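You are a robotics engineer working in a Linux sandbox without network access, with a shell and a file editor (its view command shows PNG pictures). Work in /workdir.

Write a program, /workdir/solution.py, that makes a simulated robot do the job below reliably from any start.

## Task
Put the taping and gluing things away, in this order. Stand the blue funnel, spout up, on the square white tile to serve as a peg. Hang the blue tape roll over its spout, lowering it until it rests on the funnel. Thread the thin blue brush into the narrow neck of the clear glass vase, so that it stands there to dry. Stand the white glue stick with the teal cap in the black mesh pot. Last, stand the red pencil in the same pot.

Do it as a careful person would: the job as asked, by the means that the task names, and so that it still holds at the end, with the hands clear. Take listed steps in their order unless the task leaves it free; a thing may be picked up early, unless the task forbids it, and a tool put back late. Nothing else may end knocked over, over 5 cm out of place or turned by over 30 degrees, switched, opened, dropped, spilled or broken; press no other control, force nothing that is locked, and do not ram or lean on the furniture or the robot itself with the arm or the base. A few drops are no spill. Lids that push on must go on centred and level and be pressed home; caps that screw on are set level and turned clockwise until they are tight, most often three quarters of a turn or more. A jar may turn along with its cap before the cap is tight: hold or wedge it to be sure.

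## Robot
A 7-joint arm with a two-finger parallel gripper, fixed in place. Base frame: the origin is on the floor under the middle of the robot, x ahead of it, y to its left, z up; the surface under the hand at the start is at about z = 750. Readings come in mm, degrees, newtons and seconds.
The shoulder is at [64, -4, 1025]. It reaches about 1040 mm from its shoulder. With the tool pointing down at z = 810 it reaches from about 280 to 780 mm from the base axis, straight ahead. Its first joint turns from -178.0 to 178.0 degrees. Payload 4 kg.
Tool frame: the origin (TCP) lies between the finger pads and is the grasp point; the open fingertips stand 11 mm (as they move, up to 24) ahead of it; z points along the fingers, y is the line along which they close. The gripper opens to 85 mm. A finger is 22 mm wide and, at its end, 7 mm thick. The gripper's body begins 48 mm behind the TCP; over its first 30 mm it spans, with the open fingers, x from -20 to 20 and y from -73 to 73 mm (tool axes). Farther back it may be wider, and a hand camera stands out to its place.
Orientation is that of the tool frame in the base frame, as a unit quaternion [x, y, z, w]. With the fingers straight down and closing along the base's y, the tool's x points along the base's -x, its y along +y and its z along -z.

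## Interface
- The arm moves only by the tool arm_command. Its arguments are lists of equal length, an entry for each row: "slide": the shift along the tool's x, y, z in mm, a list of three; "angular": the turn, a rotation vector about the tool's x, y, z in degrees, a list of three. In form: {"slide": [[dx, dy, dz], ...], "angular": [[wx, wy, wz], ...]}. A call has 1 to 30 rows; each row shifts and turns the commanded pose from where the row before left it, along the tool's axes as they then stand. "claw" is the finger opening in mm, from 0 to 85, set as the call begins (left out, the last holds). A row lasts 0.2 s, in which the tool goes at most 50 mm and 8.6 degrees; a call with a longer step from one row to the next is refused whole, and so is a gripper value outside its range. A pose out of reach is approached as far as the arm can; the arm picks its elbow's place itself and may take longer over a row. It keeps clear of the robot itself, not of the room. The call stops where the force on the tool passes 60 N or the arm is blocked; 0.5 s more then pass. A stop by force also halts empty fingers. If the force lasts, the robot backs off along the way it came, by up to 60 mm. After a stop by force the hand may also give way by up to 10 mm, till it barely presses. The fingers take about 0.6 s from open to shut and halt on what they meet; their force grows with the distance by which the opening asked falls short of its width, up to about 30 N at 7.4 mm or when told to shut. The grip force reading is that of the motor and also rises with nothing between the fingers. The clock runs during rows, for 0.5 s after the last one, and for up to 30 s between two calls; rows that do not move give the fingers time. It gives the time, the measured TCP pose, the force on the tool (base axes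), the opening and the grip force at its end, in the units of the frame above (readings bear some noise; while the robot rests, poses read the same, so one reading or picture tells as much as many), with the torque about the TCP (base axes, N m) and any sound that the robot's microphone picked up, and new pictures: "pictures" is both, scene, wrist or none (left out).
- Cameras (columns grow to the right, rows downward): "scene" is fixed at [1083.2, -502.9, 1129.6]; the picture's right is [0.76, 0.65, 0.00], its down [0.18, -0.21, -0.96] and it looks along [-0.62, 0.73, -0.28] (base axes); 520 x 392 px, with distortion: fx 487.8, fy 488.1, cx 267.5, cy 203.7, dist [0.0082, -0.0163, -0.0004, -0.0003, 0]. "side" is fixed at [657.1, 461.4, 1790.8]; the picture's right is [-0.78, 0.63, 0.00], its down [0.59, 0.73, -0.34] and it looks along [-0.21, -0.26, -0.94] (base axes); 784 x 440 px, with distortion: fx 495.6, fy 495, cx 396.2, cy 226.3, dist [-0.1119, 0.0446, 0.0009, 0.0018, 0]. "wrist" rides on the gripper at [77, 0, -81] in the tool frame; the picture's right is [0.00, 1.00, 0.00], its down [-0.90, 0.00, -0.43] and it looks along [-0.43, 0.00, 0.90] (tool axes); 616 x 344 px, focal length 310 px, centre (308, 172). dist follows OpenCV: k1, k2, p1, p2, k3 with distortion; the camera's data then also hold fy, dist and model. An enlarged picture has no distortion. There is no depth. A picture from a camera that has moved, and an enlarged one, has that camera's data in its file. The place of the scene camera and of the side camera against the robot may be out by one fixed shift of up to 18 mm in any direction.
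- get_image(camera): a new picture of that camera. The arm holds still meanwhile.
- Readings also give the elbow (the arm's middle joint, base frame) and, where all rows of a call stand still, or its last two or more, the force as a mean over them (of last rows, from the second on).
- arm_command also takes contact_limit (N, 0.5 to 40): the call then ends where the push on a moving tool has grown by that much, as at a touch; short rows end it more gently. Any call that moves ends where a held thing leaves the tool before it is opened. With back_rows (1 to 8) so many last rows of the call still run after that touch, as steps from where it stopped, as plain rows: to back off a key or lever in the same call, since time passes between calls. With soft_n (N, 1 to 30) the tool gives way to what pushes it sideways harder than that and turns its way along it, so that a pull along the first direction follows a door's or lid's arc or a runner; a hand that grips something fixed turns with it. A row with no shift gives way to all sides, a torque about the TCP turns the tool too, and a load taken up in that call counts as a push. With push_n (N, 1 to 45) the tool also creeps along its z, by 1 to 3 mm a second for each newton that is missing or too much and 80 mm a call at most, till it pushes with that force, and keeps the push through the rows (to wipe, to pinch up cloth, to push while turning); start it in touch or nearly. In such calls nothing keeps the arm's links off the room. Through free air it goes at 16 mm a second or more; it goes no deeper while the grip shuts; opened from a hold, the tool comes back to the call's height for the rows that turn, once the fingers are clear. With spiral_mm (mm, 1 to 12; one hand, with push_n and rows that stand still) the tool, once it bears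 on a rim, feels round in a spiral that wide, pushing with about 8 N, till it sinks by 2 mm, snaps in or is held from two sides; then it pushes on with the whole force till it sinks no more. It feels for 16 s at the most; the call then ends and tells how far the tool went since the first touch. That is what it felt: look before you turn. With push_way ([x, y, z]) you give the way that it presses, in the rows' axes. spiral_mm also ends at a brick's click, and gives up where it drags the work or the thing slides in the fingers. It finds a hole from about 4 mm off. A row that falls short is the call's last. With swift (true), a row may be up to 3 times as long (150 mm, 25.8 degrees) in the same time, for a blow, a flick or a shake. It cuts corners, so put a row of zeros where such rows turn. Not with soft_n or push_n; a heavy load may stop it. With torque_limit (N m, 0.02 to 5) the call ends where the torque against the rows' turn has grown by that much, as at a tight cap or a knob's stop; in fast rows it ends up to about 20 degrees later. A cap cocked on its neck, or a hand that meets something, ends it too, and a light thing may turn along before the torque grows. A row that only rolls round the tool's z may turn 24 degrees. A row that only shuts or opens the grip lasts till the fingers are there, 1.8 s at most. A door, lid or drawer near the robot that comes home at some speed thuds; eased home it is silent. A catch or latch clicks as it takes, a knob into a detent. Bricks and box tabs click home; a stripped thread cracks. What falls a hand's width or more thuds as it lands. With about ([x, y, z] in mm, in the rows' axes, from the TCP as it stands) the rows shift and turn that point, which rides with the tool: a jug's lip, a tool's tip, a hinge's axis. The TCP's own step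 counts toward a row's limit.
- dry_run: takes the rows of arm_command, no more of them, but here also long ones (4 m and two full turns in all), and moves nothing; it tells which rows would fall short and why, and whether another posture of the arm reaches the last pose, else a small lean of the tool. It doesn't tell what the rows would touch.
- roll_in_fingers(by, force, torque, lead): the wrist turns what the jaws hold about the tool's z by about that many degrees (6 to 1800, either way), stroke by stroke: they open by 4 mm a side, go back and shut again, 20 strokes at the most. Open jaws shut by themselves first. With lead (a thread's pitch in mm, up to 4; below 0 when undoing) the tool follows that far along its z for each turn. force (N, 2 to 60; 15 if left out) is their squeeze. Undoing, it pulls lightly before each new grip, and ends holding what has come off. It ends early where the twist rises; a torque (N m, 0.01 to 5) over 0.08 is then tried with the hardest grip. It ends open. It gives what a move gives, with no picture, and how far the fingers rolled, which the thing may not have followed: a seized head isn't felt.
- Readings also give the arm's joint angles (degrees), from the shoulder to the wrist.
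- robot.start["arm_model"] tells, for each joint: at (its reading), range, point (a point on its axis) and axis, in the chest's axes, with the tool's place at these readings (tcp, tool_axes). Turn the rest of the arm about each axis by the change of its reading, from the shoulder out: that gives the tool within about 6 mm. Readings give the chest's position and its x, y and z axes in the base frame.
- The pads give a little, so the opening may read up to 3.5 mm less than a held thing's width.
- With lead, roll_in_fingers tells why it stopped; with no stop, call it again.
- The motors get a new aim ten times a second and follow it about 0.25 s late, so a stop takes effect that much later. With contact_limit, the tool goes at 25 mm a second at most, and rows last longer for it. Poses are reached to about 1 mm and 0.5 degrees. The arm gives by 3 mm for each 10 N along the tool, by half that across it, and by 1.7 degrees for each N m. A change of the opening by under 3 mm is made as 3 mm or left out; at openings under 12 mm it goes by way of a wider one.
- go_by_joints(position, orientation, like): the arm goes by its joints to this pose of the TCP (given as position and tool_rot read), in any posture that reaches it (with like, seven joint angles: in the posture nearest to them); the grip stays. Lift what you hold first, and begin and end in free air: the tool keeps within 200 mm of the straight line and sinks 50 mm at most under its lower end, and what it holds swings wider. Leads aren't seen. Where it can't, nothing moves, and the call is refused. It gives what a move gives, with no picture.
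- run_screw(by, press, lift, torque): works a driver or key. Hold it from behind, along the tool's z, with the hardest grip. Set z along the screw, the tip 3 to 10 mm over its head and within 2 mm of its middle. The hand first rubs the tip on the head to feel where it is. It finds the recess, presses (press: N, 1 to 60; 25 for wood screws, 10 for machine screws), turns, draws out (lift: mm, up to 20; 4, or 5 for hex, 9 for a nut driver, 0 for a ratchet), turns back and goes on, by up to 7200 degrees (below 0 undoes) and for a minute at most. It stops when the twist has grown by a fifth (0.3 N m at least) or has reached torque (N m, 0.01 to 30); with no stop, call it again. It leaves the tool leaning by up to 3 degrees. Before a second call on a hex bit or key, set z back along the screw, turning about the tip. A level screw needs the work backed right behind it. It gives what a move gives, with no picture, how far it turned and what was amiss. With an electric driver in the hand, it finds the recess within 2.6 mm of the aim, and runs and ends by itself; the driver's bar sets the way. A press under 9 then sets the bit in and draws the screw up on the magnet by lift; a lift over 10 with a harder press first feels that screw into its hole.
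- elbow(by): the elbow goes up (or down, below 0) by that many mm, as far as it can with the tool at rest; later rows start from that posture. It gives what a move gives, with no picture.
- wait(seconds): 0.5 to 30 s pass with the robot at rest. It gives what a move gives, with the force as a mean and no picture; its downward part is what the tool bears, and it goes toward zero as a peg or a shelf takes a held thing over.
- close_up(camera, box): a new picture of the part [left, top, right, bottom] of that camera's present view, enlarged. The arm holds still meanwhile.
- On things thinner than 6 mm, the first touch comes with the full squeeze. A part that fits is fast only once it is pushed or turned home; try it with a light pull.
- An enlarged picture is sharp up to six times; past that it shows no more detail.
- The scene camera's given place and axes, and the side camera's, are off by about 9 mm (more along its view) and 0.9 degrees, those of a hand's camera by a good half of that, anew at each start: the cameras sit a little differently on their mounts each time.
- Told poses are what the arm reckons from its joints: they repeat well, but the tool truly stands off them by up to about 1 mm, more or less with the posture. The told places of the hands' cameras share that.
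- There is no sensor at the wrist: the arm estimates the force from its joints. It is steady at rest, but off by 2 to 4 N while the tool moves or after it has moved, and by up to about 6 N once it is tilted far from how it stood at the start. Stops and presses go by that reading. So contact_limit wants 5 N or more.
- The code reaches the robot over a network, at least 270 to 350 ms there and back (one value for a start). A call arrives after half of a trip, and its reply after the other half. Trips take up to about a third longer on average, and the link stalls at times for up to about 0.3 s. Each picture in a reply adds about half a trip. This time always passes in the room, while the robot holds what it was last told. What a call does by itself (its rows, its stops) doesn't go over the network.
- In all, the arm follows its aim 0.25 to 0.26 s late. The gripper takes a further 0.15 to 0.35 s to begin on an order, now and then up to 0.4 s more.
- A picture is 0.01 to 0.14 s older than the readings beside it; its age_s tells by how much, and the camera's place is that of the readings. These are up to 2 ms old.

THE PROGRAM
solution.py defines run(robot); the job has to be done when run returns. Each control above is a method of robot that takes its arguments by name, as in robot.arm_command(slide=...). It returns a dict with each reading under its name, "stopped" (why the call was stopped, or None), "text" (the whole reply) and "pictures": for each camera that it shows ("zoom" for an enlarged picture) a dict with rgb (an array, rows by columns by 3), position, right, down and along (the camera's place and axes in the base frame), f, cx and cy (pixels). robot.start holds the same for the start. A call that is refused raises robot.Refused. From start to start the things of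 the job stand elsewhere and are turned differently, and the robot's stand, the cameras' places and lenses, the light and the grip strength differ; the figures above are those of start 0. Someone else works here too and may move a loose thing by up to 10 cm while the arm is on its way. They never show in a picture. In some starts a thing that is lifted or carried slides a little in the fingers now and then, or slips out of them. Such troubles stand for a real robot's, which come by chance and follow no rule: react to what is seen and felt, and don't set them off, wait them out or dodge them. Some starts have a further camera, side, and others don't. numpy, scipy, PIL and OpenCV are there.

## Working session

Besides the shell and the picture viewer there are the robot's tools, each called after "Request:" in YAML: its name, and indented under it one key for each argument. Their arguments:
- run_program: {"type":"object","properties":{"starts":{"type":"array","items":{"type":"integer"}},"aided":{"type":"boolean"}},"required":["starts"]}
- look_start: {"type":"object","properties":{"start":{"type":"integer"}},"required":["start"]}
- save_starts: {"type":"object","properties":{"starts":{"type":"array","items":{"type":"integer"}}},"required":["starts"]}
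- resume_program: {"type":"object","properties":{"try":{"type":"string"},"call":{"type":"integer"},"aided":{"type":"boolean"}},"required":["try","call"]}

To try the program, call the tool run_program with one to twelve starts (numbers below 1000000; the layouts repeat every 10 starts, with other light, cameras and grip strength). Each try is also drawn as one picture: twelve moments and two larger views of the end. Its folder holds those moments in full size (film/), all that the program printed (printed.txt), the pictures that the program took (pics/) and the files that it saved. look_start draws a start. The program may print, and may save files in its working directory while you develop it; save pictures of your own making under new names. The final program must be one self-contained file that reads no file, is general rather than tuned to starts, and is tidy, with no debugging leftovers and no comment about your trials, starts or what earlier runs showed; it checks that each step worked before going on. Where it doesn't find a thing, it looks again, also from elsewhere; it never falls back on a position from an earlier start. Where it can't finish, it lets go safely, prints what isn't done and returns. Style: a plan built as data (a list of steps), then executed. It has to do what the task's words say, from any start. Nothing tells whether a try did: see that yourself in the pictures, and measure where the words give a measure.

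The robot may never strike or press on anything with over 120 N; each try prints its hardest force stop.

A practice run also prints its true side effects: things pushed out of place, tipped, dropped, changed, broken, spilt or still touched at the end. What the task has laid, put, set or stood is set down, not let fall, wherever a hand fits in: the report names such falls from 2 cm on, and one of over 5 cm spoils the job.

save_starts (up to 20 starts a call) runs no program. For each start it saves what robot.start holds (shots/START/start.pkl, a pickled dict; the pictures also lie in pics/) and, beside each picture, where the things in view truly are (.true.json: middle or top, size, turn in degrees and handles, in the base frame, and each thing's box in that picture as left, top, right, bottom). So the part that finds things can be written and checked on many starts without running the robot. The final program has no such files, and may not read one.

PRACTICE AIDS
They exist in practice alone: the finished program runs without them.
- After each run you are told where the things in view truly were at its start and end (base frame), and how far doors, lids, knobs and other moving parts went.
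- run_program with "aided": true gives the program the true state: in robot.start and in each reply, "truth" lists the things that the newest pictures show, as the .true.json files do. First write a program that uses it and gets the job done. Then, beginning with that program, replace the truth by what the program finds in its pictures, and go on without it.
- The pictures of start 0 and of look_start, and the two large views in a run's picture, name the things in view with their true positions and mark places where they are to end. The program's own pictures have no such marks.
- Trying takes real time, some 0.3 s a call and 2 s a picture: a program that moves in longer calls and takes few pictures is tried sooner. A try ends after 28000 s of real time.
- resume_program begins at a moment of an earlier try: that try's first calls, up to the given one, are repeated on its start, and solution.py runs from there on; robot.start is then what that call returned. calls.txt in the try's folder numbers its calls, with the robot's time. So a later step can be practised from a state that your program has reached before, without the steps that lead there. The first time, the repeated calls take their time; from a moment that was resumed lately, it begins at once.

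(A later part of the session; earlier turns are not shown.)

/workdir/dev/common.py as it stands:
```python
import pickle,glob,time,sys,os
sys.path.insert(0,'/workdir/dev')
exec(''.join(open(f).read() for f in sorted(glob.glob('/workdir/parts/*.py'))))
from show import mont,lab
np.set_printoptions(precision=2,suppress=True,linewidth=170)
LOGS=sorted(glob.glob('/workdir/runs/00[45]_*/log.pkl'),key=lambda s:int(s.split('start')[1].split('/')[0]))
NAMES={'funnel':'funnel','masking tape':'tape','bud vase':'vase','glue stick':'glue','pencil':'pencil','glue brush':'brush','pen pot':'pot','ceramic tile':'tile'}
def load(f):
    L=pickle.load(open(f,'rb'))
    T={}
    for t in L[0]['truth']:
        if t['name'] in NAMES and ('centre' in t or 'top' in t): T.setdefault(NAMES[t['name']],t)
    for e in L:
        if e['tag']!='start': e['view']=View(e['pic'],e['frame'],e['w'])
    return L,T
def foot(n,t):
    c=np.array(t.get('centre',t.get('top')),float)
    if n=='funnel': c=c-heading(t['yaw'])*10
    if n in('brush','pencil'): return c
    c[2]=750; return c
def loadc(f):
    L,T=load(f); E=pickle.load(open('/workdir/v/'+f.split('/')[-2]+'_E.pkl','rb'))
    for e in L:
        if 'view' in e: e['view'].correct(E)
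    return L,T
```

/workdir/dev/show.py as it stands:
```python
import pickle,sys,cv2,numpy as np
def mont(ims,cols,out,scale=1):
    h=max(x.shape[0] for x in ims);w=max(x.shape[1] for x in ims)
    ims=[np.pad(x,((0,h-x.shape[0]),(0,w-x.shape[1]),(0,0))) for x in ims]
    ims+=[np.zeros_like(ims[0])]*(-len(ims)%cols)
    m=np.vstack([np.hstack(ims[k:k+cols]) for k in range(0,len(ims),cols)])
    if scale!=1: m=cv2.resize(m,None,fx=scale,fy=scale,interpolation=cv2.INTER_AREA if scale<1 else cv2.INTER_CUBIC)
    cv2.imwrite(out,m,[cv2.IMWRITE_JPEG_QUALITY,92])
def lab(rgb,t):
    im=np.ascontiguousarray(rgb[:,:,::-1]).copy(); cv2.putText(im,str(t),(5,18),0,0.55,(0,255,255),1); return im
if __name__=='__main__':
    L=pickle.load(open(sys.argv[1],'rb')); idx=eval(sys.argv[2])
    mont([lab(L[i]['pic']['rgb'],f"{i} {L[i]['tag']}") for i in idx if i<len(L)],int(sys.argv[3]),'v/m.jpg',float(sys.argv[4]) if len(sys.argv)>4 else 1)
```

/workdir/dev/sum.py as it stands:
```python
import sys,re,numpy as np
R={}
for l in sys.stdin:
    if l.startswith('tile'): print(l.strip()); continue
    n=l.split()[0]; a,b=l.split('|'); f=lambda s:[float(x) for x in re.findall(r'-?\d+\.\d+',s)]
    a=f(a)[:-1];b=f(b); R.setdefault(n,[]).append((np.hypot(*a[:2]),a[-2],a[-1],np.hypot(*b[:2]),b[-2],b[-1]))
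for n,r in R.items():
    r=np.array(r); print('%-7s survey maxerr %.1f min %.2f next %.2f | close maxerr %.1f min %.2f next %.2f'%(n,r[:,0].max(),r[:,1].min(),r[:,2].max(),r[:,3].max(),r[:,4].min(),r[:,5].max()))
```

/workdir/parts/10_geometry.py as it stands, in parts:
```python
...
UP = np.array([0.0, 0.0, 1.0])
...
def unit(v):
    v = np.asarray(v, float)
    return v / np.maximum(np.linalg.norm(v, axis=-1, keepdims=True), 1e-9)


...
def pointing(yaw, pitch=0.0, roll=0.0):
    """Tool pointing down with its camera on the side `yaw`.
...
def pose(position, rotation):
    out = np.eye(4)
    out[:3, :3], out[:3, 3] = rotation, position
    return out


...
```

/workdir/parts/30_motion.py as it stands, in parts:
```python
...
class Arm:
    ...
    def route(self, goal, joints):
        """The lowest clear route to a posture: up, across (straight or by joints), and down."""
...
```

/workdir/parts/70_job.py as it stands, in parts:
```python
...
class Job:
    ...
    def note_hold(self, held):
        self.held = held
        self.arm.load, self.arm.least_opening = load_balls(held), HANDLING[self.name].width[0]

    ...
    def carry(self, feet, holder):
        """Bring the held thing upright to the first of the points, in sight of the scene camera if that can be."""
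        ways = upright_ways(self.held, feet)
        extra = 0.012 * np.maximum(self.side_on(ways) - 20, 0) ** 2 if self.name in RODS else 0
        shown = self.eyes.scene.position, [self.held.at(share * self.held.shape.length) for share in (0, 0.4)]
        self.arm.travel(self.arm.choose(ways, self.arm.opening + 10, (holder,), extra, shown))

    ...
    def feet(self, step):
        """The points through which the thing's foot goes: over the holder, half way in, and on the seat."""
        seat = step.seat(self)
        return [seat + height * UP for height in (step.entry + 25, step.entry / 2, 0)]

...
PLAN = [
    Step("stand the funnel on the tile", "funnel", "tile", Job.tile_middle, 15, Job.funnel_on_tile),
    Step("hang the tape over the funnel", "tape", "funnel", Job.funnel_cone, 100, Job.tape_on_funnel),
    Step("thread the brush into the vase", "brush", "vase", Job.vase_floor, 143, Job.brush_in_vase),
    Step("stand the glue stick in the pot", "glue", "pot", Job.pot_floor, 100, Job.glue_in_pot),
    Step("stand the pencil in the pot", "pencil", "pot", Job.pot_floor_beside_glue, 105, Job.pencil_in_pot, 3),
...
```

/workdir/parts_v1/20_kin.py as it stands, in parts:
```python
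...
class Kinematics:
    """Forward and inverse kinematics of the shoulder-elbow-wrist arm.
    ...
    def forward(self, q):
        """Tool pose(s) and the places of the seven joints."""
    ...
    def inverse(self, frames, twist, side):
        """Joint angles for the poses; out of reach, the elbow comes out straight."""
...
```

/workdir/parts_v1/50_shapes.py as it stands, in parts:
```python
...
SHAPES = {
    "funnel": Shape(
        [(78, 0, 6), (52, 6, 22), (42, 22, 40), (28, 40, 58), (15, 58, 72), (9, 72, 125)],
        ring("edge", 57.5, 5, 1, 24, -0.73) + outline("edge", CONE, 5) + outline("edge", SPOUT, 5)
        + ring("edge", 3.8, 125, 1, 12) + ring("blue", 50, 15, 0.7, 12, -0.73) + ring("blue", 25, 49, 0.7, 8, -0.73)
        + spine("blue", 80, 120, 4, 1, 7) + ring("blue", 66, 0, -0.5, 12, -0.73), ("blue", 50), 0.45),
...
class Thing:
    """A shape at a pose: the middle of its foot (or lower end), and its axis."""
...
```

```bash
cd /workdir; for s in 0 1 2 3 4 5; do echo "--- $s"; grep -E "SLID|MOVED|TROUBLE|REFUSED|CRASH|NOTE|left the tool|real " runs/007_start$s/dbg.txt | grep -v -E "^\[[0-9 s]*\] (put|pick|carry) TROUBLE" | cut -c1-190; done
```

```text
--- 0
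[108 208s]    SLID brush [-44.1  -0.1  20. ] -> [-36.    4.8 131.6] arm_command w 0.0
[108 208s]    STOP arm_command stopped in row 2: the held thing left the tool; the commanded pose is now the measured one [773.8, -33.4, 886.4] [-1.8, -1.8, 0.2] 0.0
[109 208s]    STOP arm_command stopped in row 1: the held thing left the tool; the commanded pose is now the measured one [773.9, -33.2, 895.5] [-1.8, -1.4, 0.7] 0.0
[129 243s]    REFUSED go_by_joints it found no way there; nothing moved
[130 243s]    REFUSED go_by_joints it found no way there; nothing moved
[131 243s]    REFUSED go_by_joints it found no way there; nothing moved
[226 429s]    SLID pencil [-49.7  -0.1  28.2] -> [-49.9  11.9  31.5] arm_command w 24.8
[227 431s]    MOVED pencil [773.0, -170.0, 839.0] -> [771.0, -189.0, 828.0] tilt 113 arm_command tcp [721.8, -233.3, 901.5]
[232 439s] real 462 s cpu 45
--- 1
[132 289s]    SLID brush [-43.3   0.1  18. ] -> [-43.5  -0.6  21. ] arm_command w 27.1
[198 419s]    SLID pencil [-50.4   0.3  19.5] -> [-50.    2.6  17.8] arm_command w 24.8
[204 430s] real 447 s cpu 43
--- 2
[98 197s]    REFUSED go_by_joints it found no way there; nothing moved
[125 246s]    REFUSED go_by_joints it found no way there; nothing moved
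[196 364s]    REFUSED go_by_joints it found no way there; nothing moved
[296 571s]    SLID pencil [-48.7  -0.2  20.3] -> [-48.2   3.7  15.7] arm_command w 25.1
[302 581s] real 562 s cpu 51
--- 3
[156 310s]    MOVED pencil [625.0, 82.0, 754.0] -> [583.0, 125.0, 754.0] tilt 18 arm_command tcp [675.7, 88.1, 779.4]
[194 387s]    SLID pencil [-49.9  -0.   20.4] -> [-49.5  -0.2  25.6] arm_command w 24.8
[199 396s] real 419 s cpu 43
--- 4
[78 156s]    SLID tape [-12.5 -46.9  27.5] -> [-15.3 -46.9  26.7] go_by_joints w 18.0
[79 156s]    REFUSED go_by_joints it found no way there; nothing moved
[80 156s]    REFUSED go_by_joints it found no way there; nothing moved
[106 201s]    REFUSED go_by_joints it found no way there; nothing moved
[107 201s]    REFUSED go_by_joints it found no way there; nothing moved
[137 255s]    SLID tape [-12.7 -47.1  26.9] -> [-17.4 -46.1  27.5] go_by_joints w 17.7
[138 255s]    REFUSED go_by_joints it found no way there; nothing moved
[139 255s]    REFUSED go_by_joints it found no way there; nothing moved
[186 335s]    SLID tape [-13.8 -47.   27. ] -> [-17.1 -46.8  27.2] go_by_joints w 16.8
[187 335s]    REFUSED go_by_joints it found no way there; nothing moved
[188 335s]    REFUSED go_by_joints it found no way there; nothing moved
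[254 455s]    SLID glue [-28.6   0.6  65. ] -> [-38.4 -10.9 102.1] arm_command w 0.0
[254 455s]    STOP arm_command stopped in row 15: the held thing left the tool; the commanded pose is now the measured one [530.3, -25.2, 913.0] [1.0, -0.8, 1.7] 0.0
[254 455s] lower TROUBLE it slipped out of the fingers
[255 456s]    MOVED glue [542.0, -27.0, 804.0] -> [531.0, -26.0, 803.0] tilt 1 arm_command tcp [530.1, -25.2, 950.5]
[283 512s]    SLID pencil [50.6 -0.7 21.1] -> [50.2 -2.4 15.8] arm_command w 24.9
[288 522s] real 524 s cpu 48
--- 5
[41 92s]    SLID funnel [10.5 -0.1 55.7] -> [ 91.1 197.  112.2] arm_command w 0.0
[41 92s]    STOP arm_command stopped in row 7: the held thing left the tool; the commanded pose is now the measured one [259.6, 368.8, 901.5] [-1.2, -1.9, 0.0] 0.0
[42 94s]    MOVED funnel [453.0, 468.0, 790.0] -> [451.0, 569.0, 776.0] tilt 113 arm_command tcp [259.4, 368.9, 951.0]
[43 96s]    MOVED funnel [451.0, 569.0, 776.0] -> [453.0, 572.0, 775.0] tilt 113 arm_command tcp [259.4, 369.1, 950.6]
[83 180s]    REFUSED go_by_joints it found no way there; nothing moved
[127 273s]    REFUSED go_by_joints it found no way there; nothing moved
[173 362s]    REFUSED go_by_joints it found no way there; nothing moved
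[217 448s]    REFUSED go_by_joints it found no way there; nothing moved
[260 536s]    REFUSED go_by_joints it found no way there; nothing moved
[306 627s]    REFUSED go_by_joints it found no way there; nothing moved
[352 720s]    REFUSED go_by_joints it found no way there; nothing moved
[394 807s]    REFUSED go_by_joints it found no way there; nothing moved
[439 896s]    REFUSED go_by_joints it found no way there; nothing moved
[484 982s]    REFUSED go_by_joints it found no way there; nothing moved
[532 1076s]    REFUSED go_by_joints it found no way there; nothing moved
[594 1194s]    SLID glue [-20.2  -0.2  48.1] -> [-70.1  -2.9 128. ] arm_command w 0.0
[594 1194s]    STOP arm_command stopped in row 3: the held thing left the tool; the commanded pose is now the measured one [719.8, -228.8, 948.6] [-0.2, -1.0, -1.2] 0.0
[594 1194s]    NOTE heard: thud
[594 1194s] lower TROUBLE it slipped out of the fingers
[626 1257s]    SLID pencil [-49.6  -0.5  20.6] -> [-49.7  -5.2  17.3] arm_command w 25.2
[632 1267s] real 1246 s cpu 81
```

```bash
cd /workdir && sed -n '15,62p' runs/007_start2/dbg.txt | cut -c1-230; sed -n '92,100p' runs/007_start2/calls.txt; ls runs/007_start2
```

```text
[26 49s] calibrate_scene  -> None [7.6 2.4 4.2] hand [-0.9 -1.7 -6.8]
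[26 49s] == funnel
[29 80s] locate_tile  -> Tile(centre=array([246.2, 503.7, 758. ]), yaw=45, score=0.7083093523979187) 
[32 85s] search funnel -> o[374.  670.7 750. ] ax(0,tilt 0.0) s0.62 [374.  670.7 812.5] TRUE [365.0, 672.0, 812.0] yaw 170.0 tilt 0 pic17
[32 85s] plan_grasp funnel tile -> Way#54 F[374.  670.7 924. ] z[  0.  21. -98.] q[63. 61.  0. 29. -6. 79. 28.] c6 
[37 94s] grip 48 -> 48.1 
[38 94s] search funnel -> o[374.4 669.5 750. ] ax(0,tilt 0.0) s0.56 [374.4 669.5 812.5] TRUE [365.0, 672.0, 812.0] yaw 170.0 tilt 0 pic18
[40 97s] pick TROUBLE the arm fell short
[40 97s] put TROUBLE the arm fell short
[41 98s] grip 60.1 -> 59.9 
[43 102s] grip 85 -> 85.3 
[43 102s] recover  -> None 
[45 104s] search funnel -> o[373.4 670.3 750. ] ax(0,tilt 0.0) s0.56 [373.4 670.3 812.5] TRUE [365.0, 672.0, 812.0] yaw 170.0 tilt 0 pic19
[48 110s] locate_tile  -> Tile(centre=array([247.2, 501.7, 758. ]), yaw=45, score=0.7115538716316223) 
[48 110s] is_done  -> False funnel TRUE [365.0, 672.0, 812.0] yaw 170.0 tilt 0 pic20
[48 110s] == funnel
[50 112s] locate_tile  -> Tile(centre=array([245.2, 502.7, 758. ]), yaw=45, score=0.7113770842552185) 
[52 116s] search funnel -> o[374.2 670.5 750. ] ax(0,tilt 0.0) s0.63 [374.2 670.5 812.5] TRUE [365.0, 672.0, 812.0] yaw 170.0 tilt 0 pic22
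[52 116s] plan_grasp funnel tile -> Way#54 F[374.2 670.5 924. ] z[  0.  21. -98.] q[63. 61.  0. 29. -6. 79. 28.] c6 
[55 123s] grip 48 -> 48.1 
[56 123s] search funnel -> o[374.4 669.7 750. ] ax(0,tilt 0.0) s0.57 [374.4 669.7 812.5] TRUE [365.0, 672.0, 812.0] yaw 170.0 tilt 0 pic23
[59 130s] lower F[374.4 669.7 854. ] z[  0.  21. -98.] -> 0.2 force [-0.7, 0.1, 0.6]
[60 132s] grip 0 -> 18.1 
[61 134s] pick funnel tile -> None held o[-21.4   0.  101.2] ax[ 21.1   0.  -97.7] s0.57 mid[375.2 669.8 852.8] tilt 0.3 w18.1 TRUE [366.0, 672.0, 852.0] yaw 170.0 tilt 0 pic23
[63 138s] carry tile -> None F[245.6 502.8 901.7] z[-13.  16. -98.] q[ 63.  35.  -1.  87. -13.  54.  74.]
[65 138s] measure_hold  -> True held o[-21.7   0.  104.6] ax[ 19.4  -0.  -98.1] s0.48 mid[245.7 502.6 857.3] tilt 1.0 w18.1 TRUE [237.0, 498.0, 860.0] yaw -151.0 tilt 0 pic25
[68 146s] lower F[244.6 503.5 859.9] z[-12.  15. -98.] -> 1.6 force [0.3, 1.2, 3.4]
[69 147s] grip 48.1 -> 48.1 
[71 151s] grip 85 -> 85.3 
[71 151s] put  -> None 
[73 152s] search funnel -> o[244.3 503.  758. ] ax(0,tilt 0.0) s0.59 [244.3 503.  820.5] TRUE [236.0, 499.0, 820.0] yaw -151.0 tilt 0 pic26
[75 155s] locate_tile  -> Tile(centre=array([246.2, 503.7, 758. ]), yaw=45, score=0.702995777130127) 
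[75 155s] is_done  -> True funnel TRUE [236.0, 499.0, 820.0] yaw -151.0 tilt 0 pic27
[75 155s] == tape
[77 158s] search funnel -> o[244.3 503.4 758. ] ax(0,tilt 0.0) s0.59 [244.3 503.4 820.5] TRUE [236.0, 499.0, 820.0] yaw -151.0 tilt 0 pic28
[80 164s] search tape -> o[415.2 410.1 750. ] ax(0,tilt 0.0) s0.70 [415.2 410.1 762.5] TRUE [416.0, 410.0, 762.0] yaw -47.0 tilt 0 pic29
[80 164s] plan_grasp tape funnel -> Way#13 F[440.3 449.8 860.7] z[-59.  26. -77.] q[ 33.  64.   0.  47. -33.  93. 128.] c5 
[83 172s] grip 42 -> 42.1 
[84 172s] search tape -> None  TRUE [416.0, 410.0, 762.0] yaw -47.0 tilt 0 pic30
[85 174s] grip 85 -> 85.3 
[87 177s] search tape -> o[415.4 410.1 750. ] ax(0,tilt 0.0) s0.69 [415.4 410.1 762.5] TRUE [416.0, 410.0, 762.0] yaw -47.0 tilt 0 pic31
[87 177s] plan_grasp tape funnel -> Way#13 F[440.5 449.8 860.7] z[-59.  26. -77.] q[ 33.  64.   0.  47. -33.  93. 128.] c2 
[89 182s] grip 42 -> 41.6 
[90 182s] search tape -> o[415.6 410.5 750. ] ax(0,tilt 0.0) s0.63 [415.6 410.5 762.5] TRUE [416.0, 410.0, 762.0] yaw -47.0 tilt 0 pic32
[93 188s] lower F[440.7 450.2 790.7] z[-59.  26. -77.] -> 0.8 force [2.8, 1.7, 3.3]
[94 189s] grip 0 -> 18.4 
[95 191s] pick tape funnel -> None held o[-20.9 -47.1  36. ] ax[ 64.3   0.3 -76.6] s0.63 mid[415.6 411.2 802.1] tilt 0.1 w18.4 TRUE [416.0, 411.0, 802.0] yaw -48.0 tilt 0 pic32
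[98 197s]    REFUSED go_by_joints it found no way there; nothing moved
92 186.7 s arm_command
93 187.8 s arm_command
94 189.2 s arm_command
95 190.7 s arm_command
96 192.2 s arm_command
97 197.0 s go_by_joints
98 198.4 s arm_command
99 202.0 s arm_command
100 203.0 s arm_command
calls.txt
dbg.txt
film
film.png
log.pkl
pics
printed.txt
solution.py
```

```bash
cd /workdir && grep -h -E "measure_hold|still_there|seen_shift .* 60|lower F|find_inside" runs/007_start{1,3}/dbg.txt | cut -c1-200
```

```text
[40 97s] lower F[359.  652.2 854. ] z[-10.  18. -98.] -> 1.3 force [0.7, 0.2, 1.0]
[46 104s] measure_hold  -> True held o[-21.7   0.  100.4] ax[ 20.  -0. -98.] s0.45 mid[250.6 503.4 862. ] tilt 0.1 w17.9 TRUE [259.0, 502.0, 860.0] yaw -9.0 tilt 0 pic20
[49 112s] lower F[247.9 504.4 855.7] z[-19.   7. -98.] -> 6.9 force [0.6, -0.7, 0.9]
[68 140s] lower F[345.2 271.2 790.7] z[-43.  48. -77.] -> 0.3 force [1.3, -0.5, 2.3]
[75 152s] seen_shift o[248.2 504.9 758. ] ax(0,tilt 0.0) s0.62 60 -> o[249.1 505.1 759.1] ax(0,tilt 0.0) s0.56 shift [0.9 0.3 1.1] pic26
[75 152s] still_there funnel -> True 
[77 152s] measure_hold  -> True held o[-20.9  47.   35.4] ax[ 64.8  -0.5 -76.2] s0.58 mid[248.4 503.9 926.2] tilt 0.3 w17.7 TRUE [248.0, 503.0, 926.0] yaw 170.0 tilt 0 pic28
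[80 163s] lower F[210.6 476.1 824.8] z[-32.  56. -76.] -> 6.4 force [1.3, -0.3, 2.0]
[117 257s] lower F[728.8  86.8 772.4] z[   0.    0. -100.] -> 1.4 force [-0.2, -0.3, 2.7]
[126 275s] seen_shift o[537.  334.6 750. ] ax(0,tilt 0.0) s0.37 60 -> o[536.9 334.4 749.4] ax(0,tilt 0.0) s0.26 shift [-0.1 -0.2 -0.6] pic37
[126 275s] still_there vase -> True 
[128 275s] measure_hold  -> True held o[-156.1   -0.    22.2] ax[100.    0.   -0.9] s0.63 mid[ 539.   334.6 1042.3] tilt 0.9 w8.7 TRUE [536.0, 334.0, 1042.0] yaw -4.0 tilt 90 pic39
[131 288s] lower F[516.2 334.7 911.8] z[100.  -1.  -1.] -> 6.7 force [-1.6, -1.1, -5.3]
[137 298s] find_inside o[545.5 336.1 761.1] ax(-166,tilt 3.3) s0.41 [539.3 334.6 873.5]
[150 321s] lower F[527.4 135.4 851. ] z[ 28. -48. -83.] -> 1.1 force [0.0, 0.8, -2.5]
[157 333s] seen_shift o[841.2   3.  750. ] ax(0,tilt 0.0) s0.56 60 -> o[841.4   2.6 749.6] ax(0,tilt 0.0) s0.51 shift [ 0.2 -0.4 -0.4] pic44
[157 333s] still_there pot -> True 
[159 333s] measure_hold  -> True held o[-59.2   0.   85.4] ax[ 56.4   0.  -82.6] s0.48 mid[841.5   2.1 921.7] tilt 0.2 w24.4 TRUE [841.0, 3.0, 922.0] yaw -117.0 tilt 1 pic46
[162 346s] lower F[841.7   2.6 852. ] z[ 43. -36. -83.] -> 5.7 force [-0.5, -0.1, -0.9]
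[167 353s] find_inside o[859.6  -9.2 753. ] ax(146,tilt 12.6) s0.57 [850.9  -3.2 800.3]
[183 387s] lower F[605.4 170.9 772.5] z[   0.    0. -100.] -> 1.3 force [-0.5, 1.1, 2.6]
[190 402s] seen_shift o[841.2   2.8 750. ] ax(0,tilt 0.0) s0.54 60 -> o[841.4   2.4 749.6] ax(0,tilt 0.0) s0.52 shift [ 0.2 -0.4 -0.4] pic51
[190 402s] still_there pot -> True 
[192 402s] measure_hold  -> True held o[-138.4    0.    20.5] ax[100.   -0.    0.8] s0.67 mid[819.6   2.7 971.1] tilt 0.3 w7.1 TRUE [819.0, 3.0, 971.0] yaw -75.0 tilt 90 pic53
[196 416s] lower F[799.5  13.6 886.2] z[ 87. -50.   1.] -> 3.9 force [-3.9, -1.6, -0.1]
[204 430s] find_inside o[852.3  -6.5 749.9] ax(173,tilt 17.0) s0.59 [826.7  -3.3 834. ]
[39 90s] lower F[549.6 517.9 854. ] z[ -5.  20. -98.] -> 1.4 force [-0.3, -1.1, 1.2]
[45 97s] measure_hold  -> True held o[-21.5   0.  102.4] ax[ 20.6  -0.  -97.9] s0.54 mid[318.1 432.2 860.8] tilt 0.2 w17.6 TRUE [309.0, 428.0, 861.0] yaw -158.0 tilt 0 pic20
[48 105s] lower F[318.1 432.1 857.6] z[-19.   7. -98.] -> 5.0 force [1.5, -0.6, 0.6]
[65 131s] lower F[404.9 227.6 790.7] z[-32.  56. -77.] -> 0.3 force [2.0, -0.6, -0.3]
[72 140s] seen_shift o[319.  432.1 758. ] ax(0,tilt 0.0) s0.60 60 -> o[318.7 431.9 758. ] ax(0,tilt 0.0) s0.54 shift [-0.4 -0.2  0. ] pic26
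[72 140s] still_there funnel -> True 
[74 140s] measure_hold  -> True held o[-21.3  46.3  37. ] ax[ 65.1  -0.4 -75.9] s0.63 mid[318.8 433.4 925.5] tilt 0.3 w16.5 TRUE [319.0, 432.0, 926.0] yaw -23.0 tilt 0 pic28
[77 152s] lower F[295.1 391.7 826.1] z[-50.  42. -76.] -> 6.6 force [2.3, -2.6, 0.5]
[96 191s] lower F[770.9 186.4 774.4] z[ 13.  -2. -99.] -> 2.1 force [0.3, -2.2, 1.8]
[104 208s] seen_shift o[545.4 192.7 750. ] ax(0,tilt 0.0) s0.36 60 -> o[545.1 192.3 749.5] ax(0,tilt 0.0) s0.31 shift [-0.3 -0.4 -0.5] pic33
[104 208s] still_there vase -> True 
[106 208s] measure_hold  -> True held o[-155.2    0.     8.1] ax[99.7  0.   7.4] s0.64 mid[ 545.2  193.3 1042.7] tilt 1.7 w8.9 TRUE [545.0, 193.0, 1043.0] yaw -48.0 tilt 90 pic35
[109 221s] lower F[535.7 175.7 909.6] z[49. 87.  7.] -> 7.0 force [0.6, -3.6, 1.5]
[115 232s] find_inside o[549.8 204.  759.9] ax(-112,tilt 4.5) s0.58 [546.6 195.9 872. ]
[129 255s] lower F[499.4 371.3 851. ] z[-20.  35. -91.] -> 1.0 force [3.0, -0.9, -0.3]
[134 264s] seen_shift o[ 735.4 -140.5  750. ] ax(0,tilt 0.0) s0.57 60 -> o[ 736.6 -140.7  749.5] ax(0,tilt 0.0) s0.48 shift [ 1.2 -0.2 -0.5] pic40
[134 264s] still_there pot -> True 
[136 264s] measure_hold  -> True held o[-40.6   0.   93.8] ax[ 39.4   0.  -91.9] s0.51 mid[ 734.9 -141.3  926.4] tilt 0.5 w24.8 TRUE [735.0, -142.0, 927.0] yaw -64.0 tilt 1 pic42
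[139 275s] lower F[ 735.6 -140.2  850.3] z[ 20.  34. -92.] -> 5.6 force [-0.2, -2.4, 1.2]
[145 284s] find_inside o[ 735.4 -140.6  757. ] ax(0,tilt 0.0) s0.48 [ 735.4 -140.6  805.5]
[157 312s] lower F[675.2  88.2 772.5] z[   0.    0. -100.] -> 1.4 force [3.4, -3.3, 3.3]
[163 325s] find_inside o[ 743.9 -127.   753.7] ax(-107,tilt 27.8) s0.27 [ 731.6 -166.1  831.6]
[179 358s] lower F[631.7 131.4 772.5] z[   0.    0. -100.] -> 1.1 force [1.7, -1.9, 3.9]
[187 372s] seen_shift o[ 736.4 -139.3  750. ] ax(0,tilt 0.0) s0.51 60 -> o[ 736.5 -140.3  748.9] ax(0,tilt 0.0) s0.53 shift [ 0.1 -1.  -1.1] pic53
[187 372s] still_there pot -> True 
[189 372s] measure_hold  -> True held o[-139.2    0.    20.3] ax[100.  -0.   0.] s0.60 mid[ 751.5 -122.4  972. ] tilt 0.1 w7.3 TRUE [751.0, -122.0, 973.0] yaw -79.0 tilt 90 pic55
[192 385s] lower F[ 731.7 -118.5  887.1] z[ 98. -18.   0.] -> 2.6 force [1.4, -7.9, 0.0]
[199 396s] find_inside o[ 752.2 -121.5  748.3] ax(17,tilt 6.1) s0.54 [ 761.2 -118.7  835.8]
```

```bash
cd /workdir && cat parts/10_geometry.py parts/20_kin.py parts/30_motion.py > solution.py && cat >> solution.py <<'EOF'

def run(robot):
    np.set_printoptions(precision=1,suppress=True,linewidth=200)
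    st=robot.start
    F=pose(st["position"], Rotation.from_quat(st["tool_rot"]).as_matrix()); q0=st["joint angles"]
    print(F[:3,3],F[:3,2]*100,q0)
    held=np.array([-20.9,-47.1,36.]); ax=unit([64.3,.3,-76.6])
    def go(G,like):
        try:
            r=robot.go_by_joints(position=G[:3,3].tolist(),orientation=Rotation.from_matrix(G[:3,:3]).as_quat().tolist(),like=list(like))
            return r
        except robot.Refused as e: return None
    R=Rotation.align_vectors(UP,F[:3,:3]@ax)[0].as_matrix()@F[:3,:3]
    for tag,xy,zs in (("over funnel",[244,503],range(885,1100,10)),("over table",[430,450],range(755,1000,10))):
        for z in zs:
            G=pose(np.array([*xy,z])-R@held,R)
            r=go(G,q0)
            if r:
                print(tag,"first ok at foot z",z,r["joint angles"],r["width"]); go(F,q0); break
EOF
```

```text
(no output)
```

Request:
resume_program:
  try: "007_start2"
  call: 97

```text
start 2: the program ran to its end; ended at 208 s after 4 calls; force stops 0; side effects: masking tape is still touched; picture: runs/008_start2/film.png
truly, at the start (base frame, mm): funnel middle [365.0, 672.0, 812.0], turned 170.0 degrees; ceramic tile top [247.0, 502.0, 758.0], turned -45.0 degrees; masking tape middle [416.0, 410.0, 762.0], turned -47.0 degrees; glue brush middle [694.0, 295.0, 755.0], turned -37.0 degrees; bud vase middle [497.0, 321.0, 825.0], turned -165.0 degrees; glue stick middle [532.0, 175.0, 798.0], turned 141.0 degrees; pen pot middle [737.0, -96.0, 799.0], turned 45.0 degrees; pencil middle [752.0, 43.0, 754.0], turned 108.0 degrees
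truly, at the end (base frame, mm): funnel middle [236.0, 499.0, 820.0], turned -151.0 degrees; ceramic tile top [247.0, 502.0, 758.0], turned -45.0 degrees; masking tape middle [277.0, 745.0, 1015.0], turned -105.0 degrees; glue brush middle [694.0, 295.0, 755.0], turned -37.0 degrees; bud vase middle [497.0, 321.0, 825.0], turned -165.0 degrees; glue stick middle [532.0, 175.0, 798.0], turned 141.0 degrees; pen pot middle [737.0, -96.0, 799.0], turned 45.0 degrees; pencil middle [752.0, 43.0, 754.0], turned 108.0 degrees; silk leaf middle [411.0, 814.0, 750.0], its own corners [[389.0, 813.0, 750.0], [415.0, 796.0, 751.0], [446.0, 834.0, 750.0], [413.0, 834.0, 751.0]], 100% lying open; pink stem rose middle [270.0, 830.0, 757.0], turned 58.0 degrees; small silk petal middle [473.0, 750.0, 750.0], its own corners [[455.0, 749.0, 751.0], [471.0, 731.0, 750.0], [493.0, 751.0, 751.0], [462.0, 774.0, 750.0]], 100% lying open; small silk petal middle [481.0, 863.0, 750.0], its own corners [[462.0, 860.0, 750.0], [479.0, 844.0, 751.0], [505.0, 856.0, 750.0], [482.0, 882.0, 751.0]], 100% lying open; ceramic tile middle [247.0, 502.0, 754.0], turned -45.0 degrees; finished rose brooch middle [591.0, 875.0, 772.0], turned -45.0 degrees; green thread middle [452.0, 1011.0, 771.0], turned -45.0 degrees; silk tab middle [584.0, 610.0, 753.0], its own corners [[575.0, 611.0, 752.0], [579.0, 601.0, 753.0], [593.0, 609.0, 753.0], [588.0, 619.0, 752.0]], 100% lying open
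[ 320.5  734.1 1045.1] [ -4.8  86.  -50.7] [56.7, 39.4, -4.8, 78.9, -73.8, 27.2, 101.8]
over funnel first ok at foot z 885 [27.8, 31.4, -30.6, 109.9, -43.4, 19.3, 86.9] 18.4
over table first ok at foot z 755 [36.2, 51.5, 11.1, 92.8, -73.4, 47.7, 126.9] 18.4
```

```bash
cd /workdir && cat > dev/r1.py <<'EOF'
exec(open('/workdir/dev/common.py').read())
st=pickle.load(open('shots/2/start.pkl','rb'))
class R: start=st
j=Job(R); a=j.arm
for n,o in dict(funnel=[244.3,503.4,758],vase=[497,321,750],glue=[532,175,750],pot=[737,-96,750]).items(): j.things[n]=Thing(SHAPES[n],np.array(o,float))
j.name='tape'; j.note_hold(Thing(SHAPES['tape'],np.array([-20.9,-47.1,36.]),unit([64.3,.3,-76.6])))
F=pose([440.7,450.2,830.7],pointing(156,40)); q=a.model.inverse(F,0.,1); print(q)
a.reply=dict(position=F[:3,3],tool_rot=Rotation.from_matrix(F[:3,:3]).as_quat(),width=18.4); a.reply['joint angles']=q
def travel(way):
    print('goal',way.frames[0][:3,3],way.joints,way.cost)
    A,B,sw=a.route(way.frames[0],way.joints); print(A[:3,3],B[:3,3])
    if sw is not None:
        fr,jt=a.model.forward(sw[::6]); 
        for x,y,z in zip(sw[::6],fr,jt): print(x,y[:3,3],y[:3,2]*100,'wrist',z[5],'elbow',z[3])
a.travel=travel
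j.carry(j.feet(PLAN[1]),'funnel')
print(a.model.range)
EOF
python3 dev/r1.py
```

```text
[ 33.21  66.27   0.    47.51 -32.71  90.56 129.71]
goal [261.97 459.29 955.15] [  85.12   20.04    0.    116.51 -116.14  -35.85   74.06] 5.0563183686490225
[440.7 450.2 900.7] [261.97 459.29 985.15]
[ 33.21  61.76   0.    44.22 -33.    97.12 125.47] [440.7 450.2 900.7] [-58.74  26.14 -76.59] wrist [ 622.56  369.13 1137.65] elbow [ 373.22  198.18 1224.06]
[ 37.79  57.8    0.    50.36 -40.91  85.14 121.66] [415.37 532.24 921.79] [-52.18  42.11 -74.19] wrist [ 576.94  401.73 1151.26] elbow [ 344.81  213.58 1249.15]
[ 42.37  53.85   0.    56.51 -48.83  73.15 117.85] [389.86 603.86 950.08] [-44.68  56.76 -69.15] wrist [ 528.21  428.04 1163.95] elbow [ 314.77  224.63 1273.17]
[ 46.95  49.89   0.    62.66 -56.75  61.17 114.05] [366.68 661.67 981.23] [-35.73  69.08 -62.86] wrist [ 477.28  447.72 1175.6 ] elbow [ 283.75  231.13 1296.01]
[ 51.53  45.93   0.    68.81 -64.66  49.19 110.24] [ 347.44  703.37 1010.62] [-25.08  78.41 -56.77] wrist [ 425.08  460.57 1186.15] elbow [ 252.44  233.   1317.56]
[ 56.11  41.98   0.    74.95 -72.58  37.21 106.43] [ 332.66  727.56 1034.05] [-12.89  84.3  -52.22] wrist [ 372.55  466.53 1195.48] elbow [ 221.53  230.25 1337.72]
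[ 60.69  38.02   0.    81.1  -80.49  25.23 102.62] [ 321.71  733.46 1048.41] [  0.34  86.5  -50.18] wrist [ 320.64  465.65 1203.53] elbow [ 191.71  222.99 1356.38]
[ 65.27  34.07   0.    87.25 -88.41  13.25  98.81] [ 313.12  720.73 1052.13] [ 13.83  84.81 -51.14] wrist [ 270.26  458.12 1210.22] elbow [ 163.64  211.45 1373.47]
[ 69.86  30.11   0.    93.4  -96.33   1.26  95.  ] [ 304.98  689.32 1045.46] [ 26.69  79.14 -55.  ] wrist [ 222.31  444.28 1215.49] elbow [ 137.92  195.93 1388.89]
[  74.44   26.15    0.     99.54 -104.24  -10.72   91.2 ] [ 295.46  639.62 1030.47] [ 38.05  69.46 -61.06] wrist [ 177.6   424.55 1219.28] elbow [ 115.13  176.84 1402.58]
[  79.02   22.2     0.    105.69 -112.16  -22.7    87.39] [ 283.23  572.55 1010.75] [ 47.24  55.89 -68.15] wrist [ 136.9   399.48 1221.53] elbow [  95.76  154.65 1414.47]
[  83.6    18.24    0.    111.84 -120.07  -34.68   83.58] [267.79 489.87 990.92] [ 53.89  38.79 -74.77] wrist [ 100.86  369.73 1222.2 ] elbow [  80.23  129.91 1424.5 ]
[[-175.  175.]
 [-126.  126.]
 [-175.  175.]
 [   2.  145.]
 [-175.  175.]
 [-117.  117.]
 [-175.  175.]]
```

```bash
cd /workdir && cat parts/10_geometry.py parts/20_kin.py parts/30_motion.py > solution.py && cat >> solution.py <<'EOF'

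def run(robot):
    np.set_printoptions(precision=1,suppress=True,linewidth=200)
    st=robot.start
    import pickle
    K=Kinematics(st if "arm_model" in st else pickle.load(open('/workdir/shots/2/start.pkl','rb')))
    F=pose(st["position"], Rotation.from_quat(st["tool_rot"]).as_matrix()); q0=np.array(st["joint angles"])
    def go(G,like):
        try:
            return robot.go_by_joints(position=G[:3,3].tolist(),orientation=Rotation.from_matrix(G[:3,:3]).as_quat().tolist(),like=list(like))
        except robot.Refused as e: return None
    q1=np.array([85.1,17.5,0,113.5,-122,-38,82])
    for s in (1,0.9,0.8,0.7,0.6,0.5,0.4,0.3):
        q=q0+s*(q1-q0); G=K.forward(q)[0]
        r=go(G,q); print(s,q,G[:3,3],r and r["joint angles"])
        if r:
            b=go(F,q0); print('   back',b and b["joint angles"])
            if not b: break
EOF
```

```text
(no output)
```

Request:
resume_program:
  try: "007_start2"
  call: 97

```text
start 2: the program ran to its end; ended at 214 s after 11 calls; force stops 0; side effects: masking tape is still touched; picture: runs/009_start2/film.png
truly, at the start (base frame, mm): funnel middle [365.0, 672.0, 812.0], turned 170.0 degrees; ceramic tile top [247.0, 502.0, 758.0], turned -45.0 degrees; masking tape middle [416.0, 410.0, 762.0], turned -47.0 degrees; glue brush middle [694.0, 295.0, 755.0], turned -37.0 degrees; bud vase middle [497.0, 321.0, 825.0], turned -165.0 degrees; glue stick middle [532.0, 175.0, 798.0], turned 141.0 degrees; pen pot middle [737.0, -96.0, 799.0], turned 45.0 degrees; pencil middle [752.0, 43.0, 754.0], turned 108.0 degrees
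truly, at the end (base frame, mm): funnel middle [236.0, 499.0, 820.0], turned -151.0 degrees; ceramic tile top [247.0, 502.0, 758.0], turned -45.0 degrees; masking tape middle [276.0, 745.0, 1014.0], turned -105.0 degrees; glue brush middle [694.0, 295.0, 755.0], turned -37.0 degrees; bud vase middle [497.0, 321.0, 825.0], turned -165.0 degrees; glue stick middle [532.0, 175.0, 798.0], turned 141.0 degrees; pen pot middle [737.0, -96.0, 799.0], turned 45.0 degrees; pencil middle [752.0, 43.0, 754.0], turned 108.0 degrees; silk leaf middle [411.0, 814.0, 750.0], its own corners [[389.0, 813.0, 750.0], [415.0, 796.0, 751.0], [446.0, 834.0, 750.0], [413.0, 834.0, 751.0]], 100% lying open; pink stem rose middle [270.0, 830.0, 757.0], turned 58.0 degrees; small silk petal middle [473.0, 750.0, 750.0], its own corners [[455.0, 749.0, 751.0], [471.0, 731.0, 750.0], [493.0, 751.0, 751.0], [462.0, 774.0, 750.0]], 100% lying open; small silk petal middle [481.0, 863.0, 750.0], its own corners [[462.0, 860.0, 750.0], [479.0, 844.0, 751.0], [505.0, 856.0, 750.0], [482.0, 882.0, 751.0]], 100% lying open; ceramic tile middle [247.0, 502.0, 754.0], turned -45.0 degrees; finished rose brooch middle [591.0, 875.0, 772.0], turned -45.0 degrees; green thread middle [452.0, 1011.0, 771.0], turned -45.0 degrees; silk tab middle [584.0, 610.0, 753.0], its own corners [[575.0, 611.0, 752.0], [579.0, 601.0, 753.0], [593.0, 609.0, 753.0], [588.0, 619.0, 752.0]], 100% lying open
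1 [  85.1   17.5    0.   113.5 -122.   -38.    82. ] [261.6 465.9 983.9] None
0.9 [  82.3   19.7   -0.5  110.  -117.2  -31.5   84. ] [270.4 516.6 994.5] None
0.8 [  79.4   21.9   -1.   106.6 -112.4  -25.    86. ] [ 277.9  562.8 1006. ] None
0.7 [  76.6   24.1   -1.4  103.1 -107.5  -18.4   87.9] [ 284.4  604.1 1017.6] None
0.6 [  73.7   26.3   -1.9   99.7 -102.7  -11.9   89.9] [ 289.8  640.  1028.5] None
0.5 [ 70.9  28.4  -2.4  96.2 -97.9  -5.4  91.9] [ 294.6  670.4 1037.9] [68.2, 28.5, -6.5, 96.3, -94.2, -7.3, 89.2]
   back [55.6, 39.6, -6.6, 79.0, -73.6, 26.5, 102.3]
0.4 [ 68.1  30.6  -2.9  92.7 -93.1   1.1  93.9] [ 299.   695.  1045.2] [68.7, 30.6, -2.1, 92.8, -91.1, 1.2, 91.7]
   back [57.7, 39.3, -3.1, 79.2, -76.0, 27.8, 103.3]
0.3 [ 65.2  32.8  -3.4  89.3 -88.3   7.6  95.9] [ 303.4  713.6 1049.9] [64.1, 32.9, -4.9, 89.3, -87.7, 7.2, 96.0]
   back [55.6, 39.5, -6.7, 79.0, -73.0, 26.2, 101.6]
```

```bash
cd /workdir && ls runs/009_start2/film; cat runs/009_start2/calls.txt | tail -13; python3 - <<'EOF'
import cv2,glob
fs=sorted(glob.glob('/workdir/runs/009_start2/film/*'))
im=cv2.imread(fs[-1]); print(im.shape); cv2.imwrite('/workdir/v/m.jpg',im)
EOF
```

```text
00_192s.png
01_192s.png
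02_192s.png
03_205s.png
04_205s.png
05_205s.png
06_205s.png
07_205s.png
08_205s.png
09_214s.png
10_214s.png
11_214s.png
91 184.0 s arm_command
92 186.7 s arm_command
93 187.8 s arm_command
94 189.2 s arm_command
95 190.7 s arm_command
96 192.2 s arm_command
97 197.0 s go_by_joints
98 201.7 s go_by_joints
99 204.6 s go_by_joints
100 207.0 s go_by_joints
101 209.6 s go_by_joints
102 211.8 s go_by_joints
103 213.8 s go_by_joints
(400, 640, 3)
```

View /workdir/runs/009_start2/film.png

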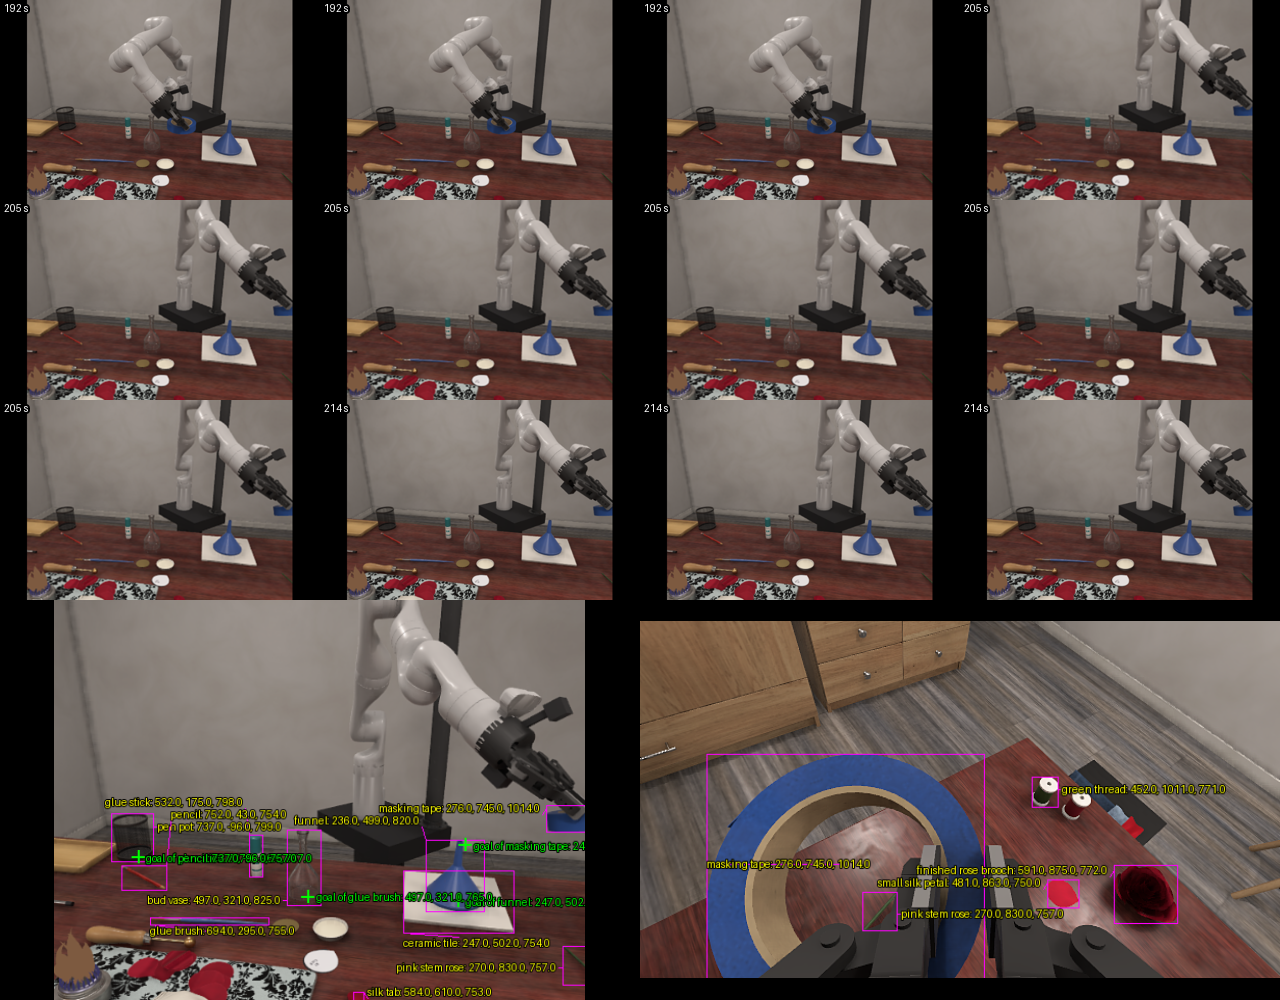

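```bash
cd /workdir && python3 - <<'EOF'
s=open('solution.py').read()
a=s.index("    q1=np.array([85.1")
s=s[:a]+'''    import sys
    out=open('exp.txt','w')
    for q in ([65,17.5,0,113.5,-122,-38,82],[85,17.5,0,113.5,-74,27,102],[57,39,-5,79,-122,-38,82],[57,39,-5,79,-103,-12,90],[74,26,-2,100,-74,27,102],
              [74,26,-2,100,-90,-12,90],[74,39,-5,79,-103,-12,90],[57,26,-2,100,-103,-12,90],[57,39,-5,79,-74,-30,102],[57,39,-5,79,-110,27,102],[95,30,0,90,-30,50,102]):
        q=np.array(q,float); G=K.forward(q)[0]
        r=go(G,q); print(q,G[:3,3],r and r["joint angles"],file=out,flush=True)
        if r:
            b=go(F,q0); print('   back',b and b["joint angles"],file=out,flush=True)
'''
open('solution.py','w').write(s)
EOF
```

```text
(no output)
```

Request:
resume_program:
  try: "007_start2"
  call: 97

```text
start 2: the program ran to its end; ended at 231 s after 16 calls; force stops 0; side effects: masking tape is still touched; picture: runs/010_start2/film.png
truly, at the start (base frame, mm): funnel middle [365.0, 672.0, 812.0], turned 170.0 degrees; ceramic tile top [247.0, 502.0, 758.0], turned -45.0 degrees; masking tape middle [416.0, 410.0, 762.0], turned -47.0 degrees; glue brush middle [694.0, 295.0, 755.0], turned -37.0 degrees; bud vase middle [497.0, 321.0, 825.0], turned -165.0 degrees; glue stick middle [532.0, 175.0, 798.0], turned 141.0 degrees; pen pot middle [737.0, -96.0, 799.0], turned 45.0 degrees; pencil middle [752.0, 43.0, 754.0], turned 108.0 degrees
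truly, at the end (base frame, mm): funnel middle [236.0, 499.0, 820.0], turned -151.0 degrees; ceramic tile top [247.0, 502.0, 758.0], turned -45.0 degrees; masking tape middle [277.0, 745.0, 1014.0], turned -105.0 degrees; glue brush middle [694.0, 295.0, 755.0], turned -37.0 degrees; bud vase middle [497.0, 321.0, 825.0], turned -165.0 degrees; glue stick middle [532.0, 175.0, 798.0], turned 141.0 degrees; pen pot middle [737.0, -96.0, 799.0], turned 45.0 degrees; pencil middle [752.0, 43.0, 754.0], turned 108.0 degrees; silk leaf middle [411.0, 814.0, 750.0], its own corners [[389.0, 813.0, 750.0], [415.0, 796.0, 751.0], [446.0, 834.0, 750.0], [413.0, 834.0, 751.0]], 100% lying open; pink stem rose middle [270.0, 830.0, 757.0], turned 58.0 degrees; small silk petal middle [473.0, 750.0, 750.0], its own corners [[455.0, 749.0, 751.0], [471.0, 731.0, 750.0], [493.0, 751.0, 751.0], [462.0, 774.0, 750.0]], 100% lying open; small silk petal middle [481.0, 863.0, 750.0], its own corners [[462.0, 860.0, 750.0], [479.0, 844.0, 751.0], [505.0, 856.0, 750.0], [482.0, 882.0, 751.0]], 100% lying open; ceramic tile middle [247.0, 502.0, 754.0], turned -45.0 degrees; finished rose brooch middle [591.0, 875.0, 772.0], turned -45.0 degrees; green thread middle [452.0, 1011.0, 771.0], turned -45.0 degrees; silk tab middle [584.0, 610.0, 753.0], its own corners [[575.0, 611.0, 752.0], [579.0, 601.0, 753.0], [593.0, 609.0, 753.0], [588.0, 619.0, 752.0]], 100% lying open
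```

```bash
cd /workdir && cat runs/010_start2/exp.txt
```

```text
[  65.    17.5    0.   113.5 -122.   -38.    82. ] [409.5 368.3 983.9] None
[ 85.   17.5   0.  113.5 -74.   27.  102. ] [ -27.8  556.1 1010.1] [82.5, 17.5, -3.0, 113.6, -73.2, 26.2, 101.4]
   back [55.5, 39.5, -7.1, 78.8, -71.8, 26.0, 100.9]
[  57.   39.   -5.   79. -122.  -38.   82.] [544.6 542.1 994.1] None
[  57.   39.   -5.   79. -103.  -12.   90.] [ 505.6  669.7 1048.4] None
[ 74.  26.  -2. 100. -74.  27. 102.] [  85.   652.4 1027.6] [71.8, 26.2, -4.7, 100.0, -73.3, 26.1, 102.0]
   back [58.0, 39.3, -2.7, 78.8, -74.5, 28.0, 101.5]
[ 74.  26.  -2. 100. -90. -12.  90.] [ 289.6  646.6 1040. ] [72.2, 26.2, -4.4, 99.6, -91.9, -13.0, 92.5]
   back [55.5, 39.6, -7.1, 78.8, -71.9, 25.9, 100.7]
[  74.   39.   -5.   79. -103.  -12.   90.] [ 290.2  770.7 1048.4] None
[  57.   26.   -2.  100. -103.  -12.   90.] [ 462.8  544.9 1028.3] None
[ 57.  39.  -5.  79. -74. -30. 102.] [ 581.8  622.8 1110.4] None
[  57.   39.   -5.   79. -110.   27.  102.] [ 341.6  767.2 1126.9] [56.9, 39.0, -5.0, 79.1, -110.2, 27.2, 102.2]
   back [56.1, 39.5, -5.8, 78.8, -72.8, 26.8, 101.1]
[ 95.  30.   0.  90. -30.  50. 102.] [-107.3  539.4  955. ] [91.7, 30.2, -4.9, 89.8, -26.5, 49.0, 99.5]
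   back [55.6, 39.5, -6.9, 78.7, -71.4, 26.0, 100.1]
```

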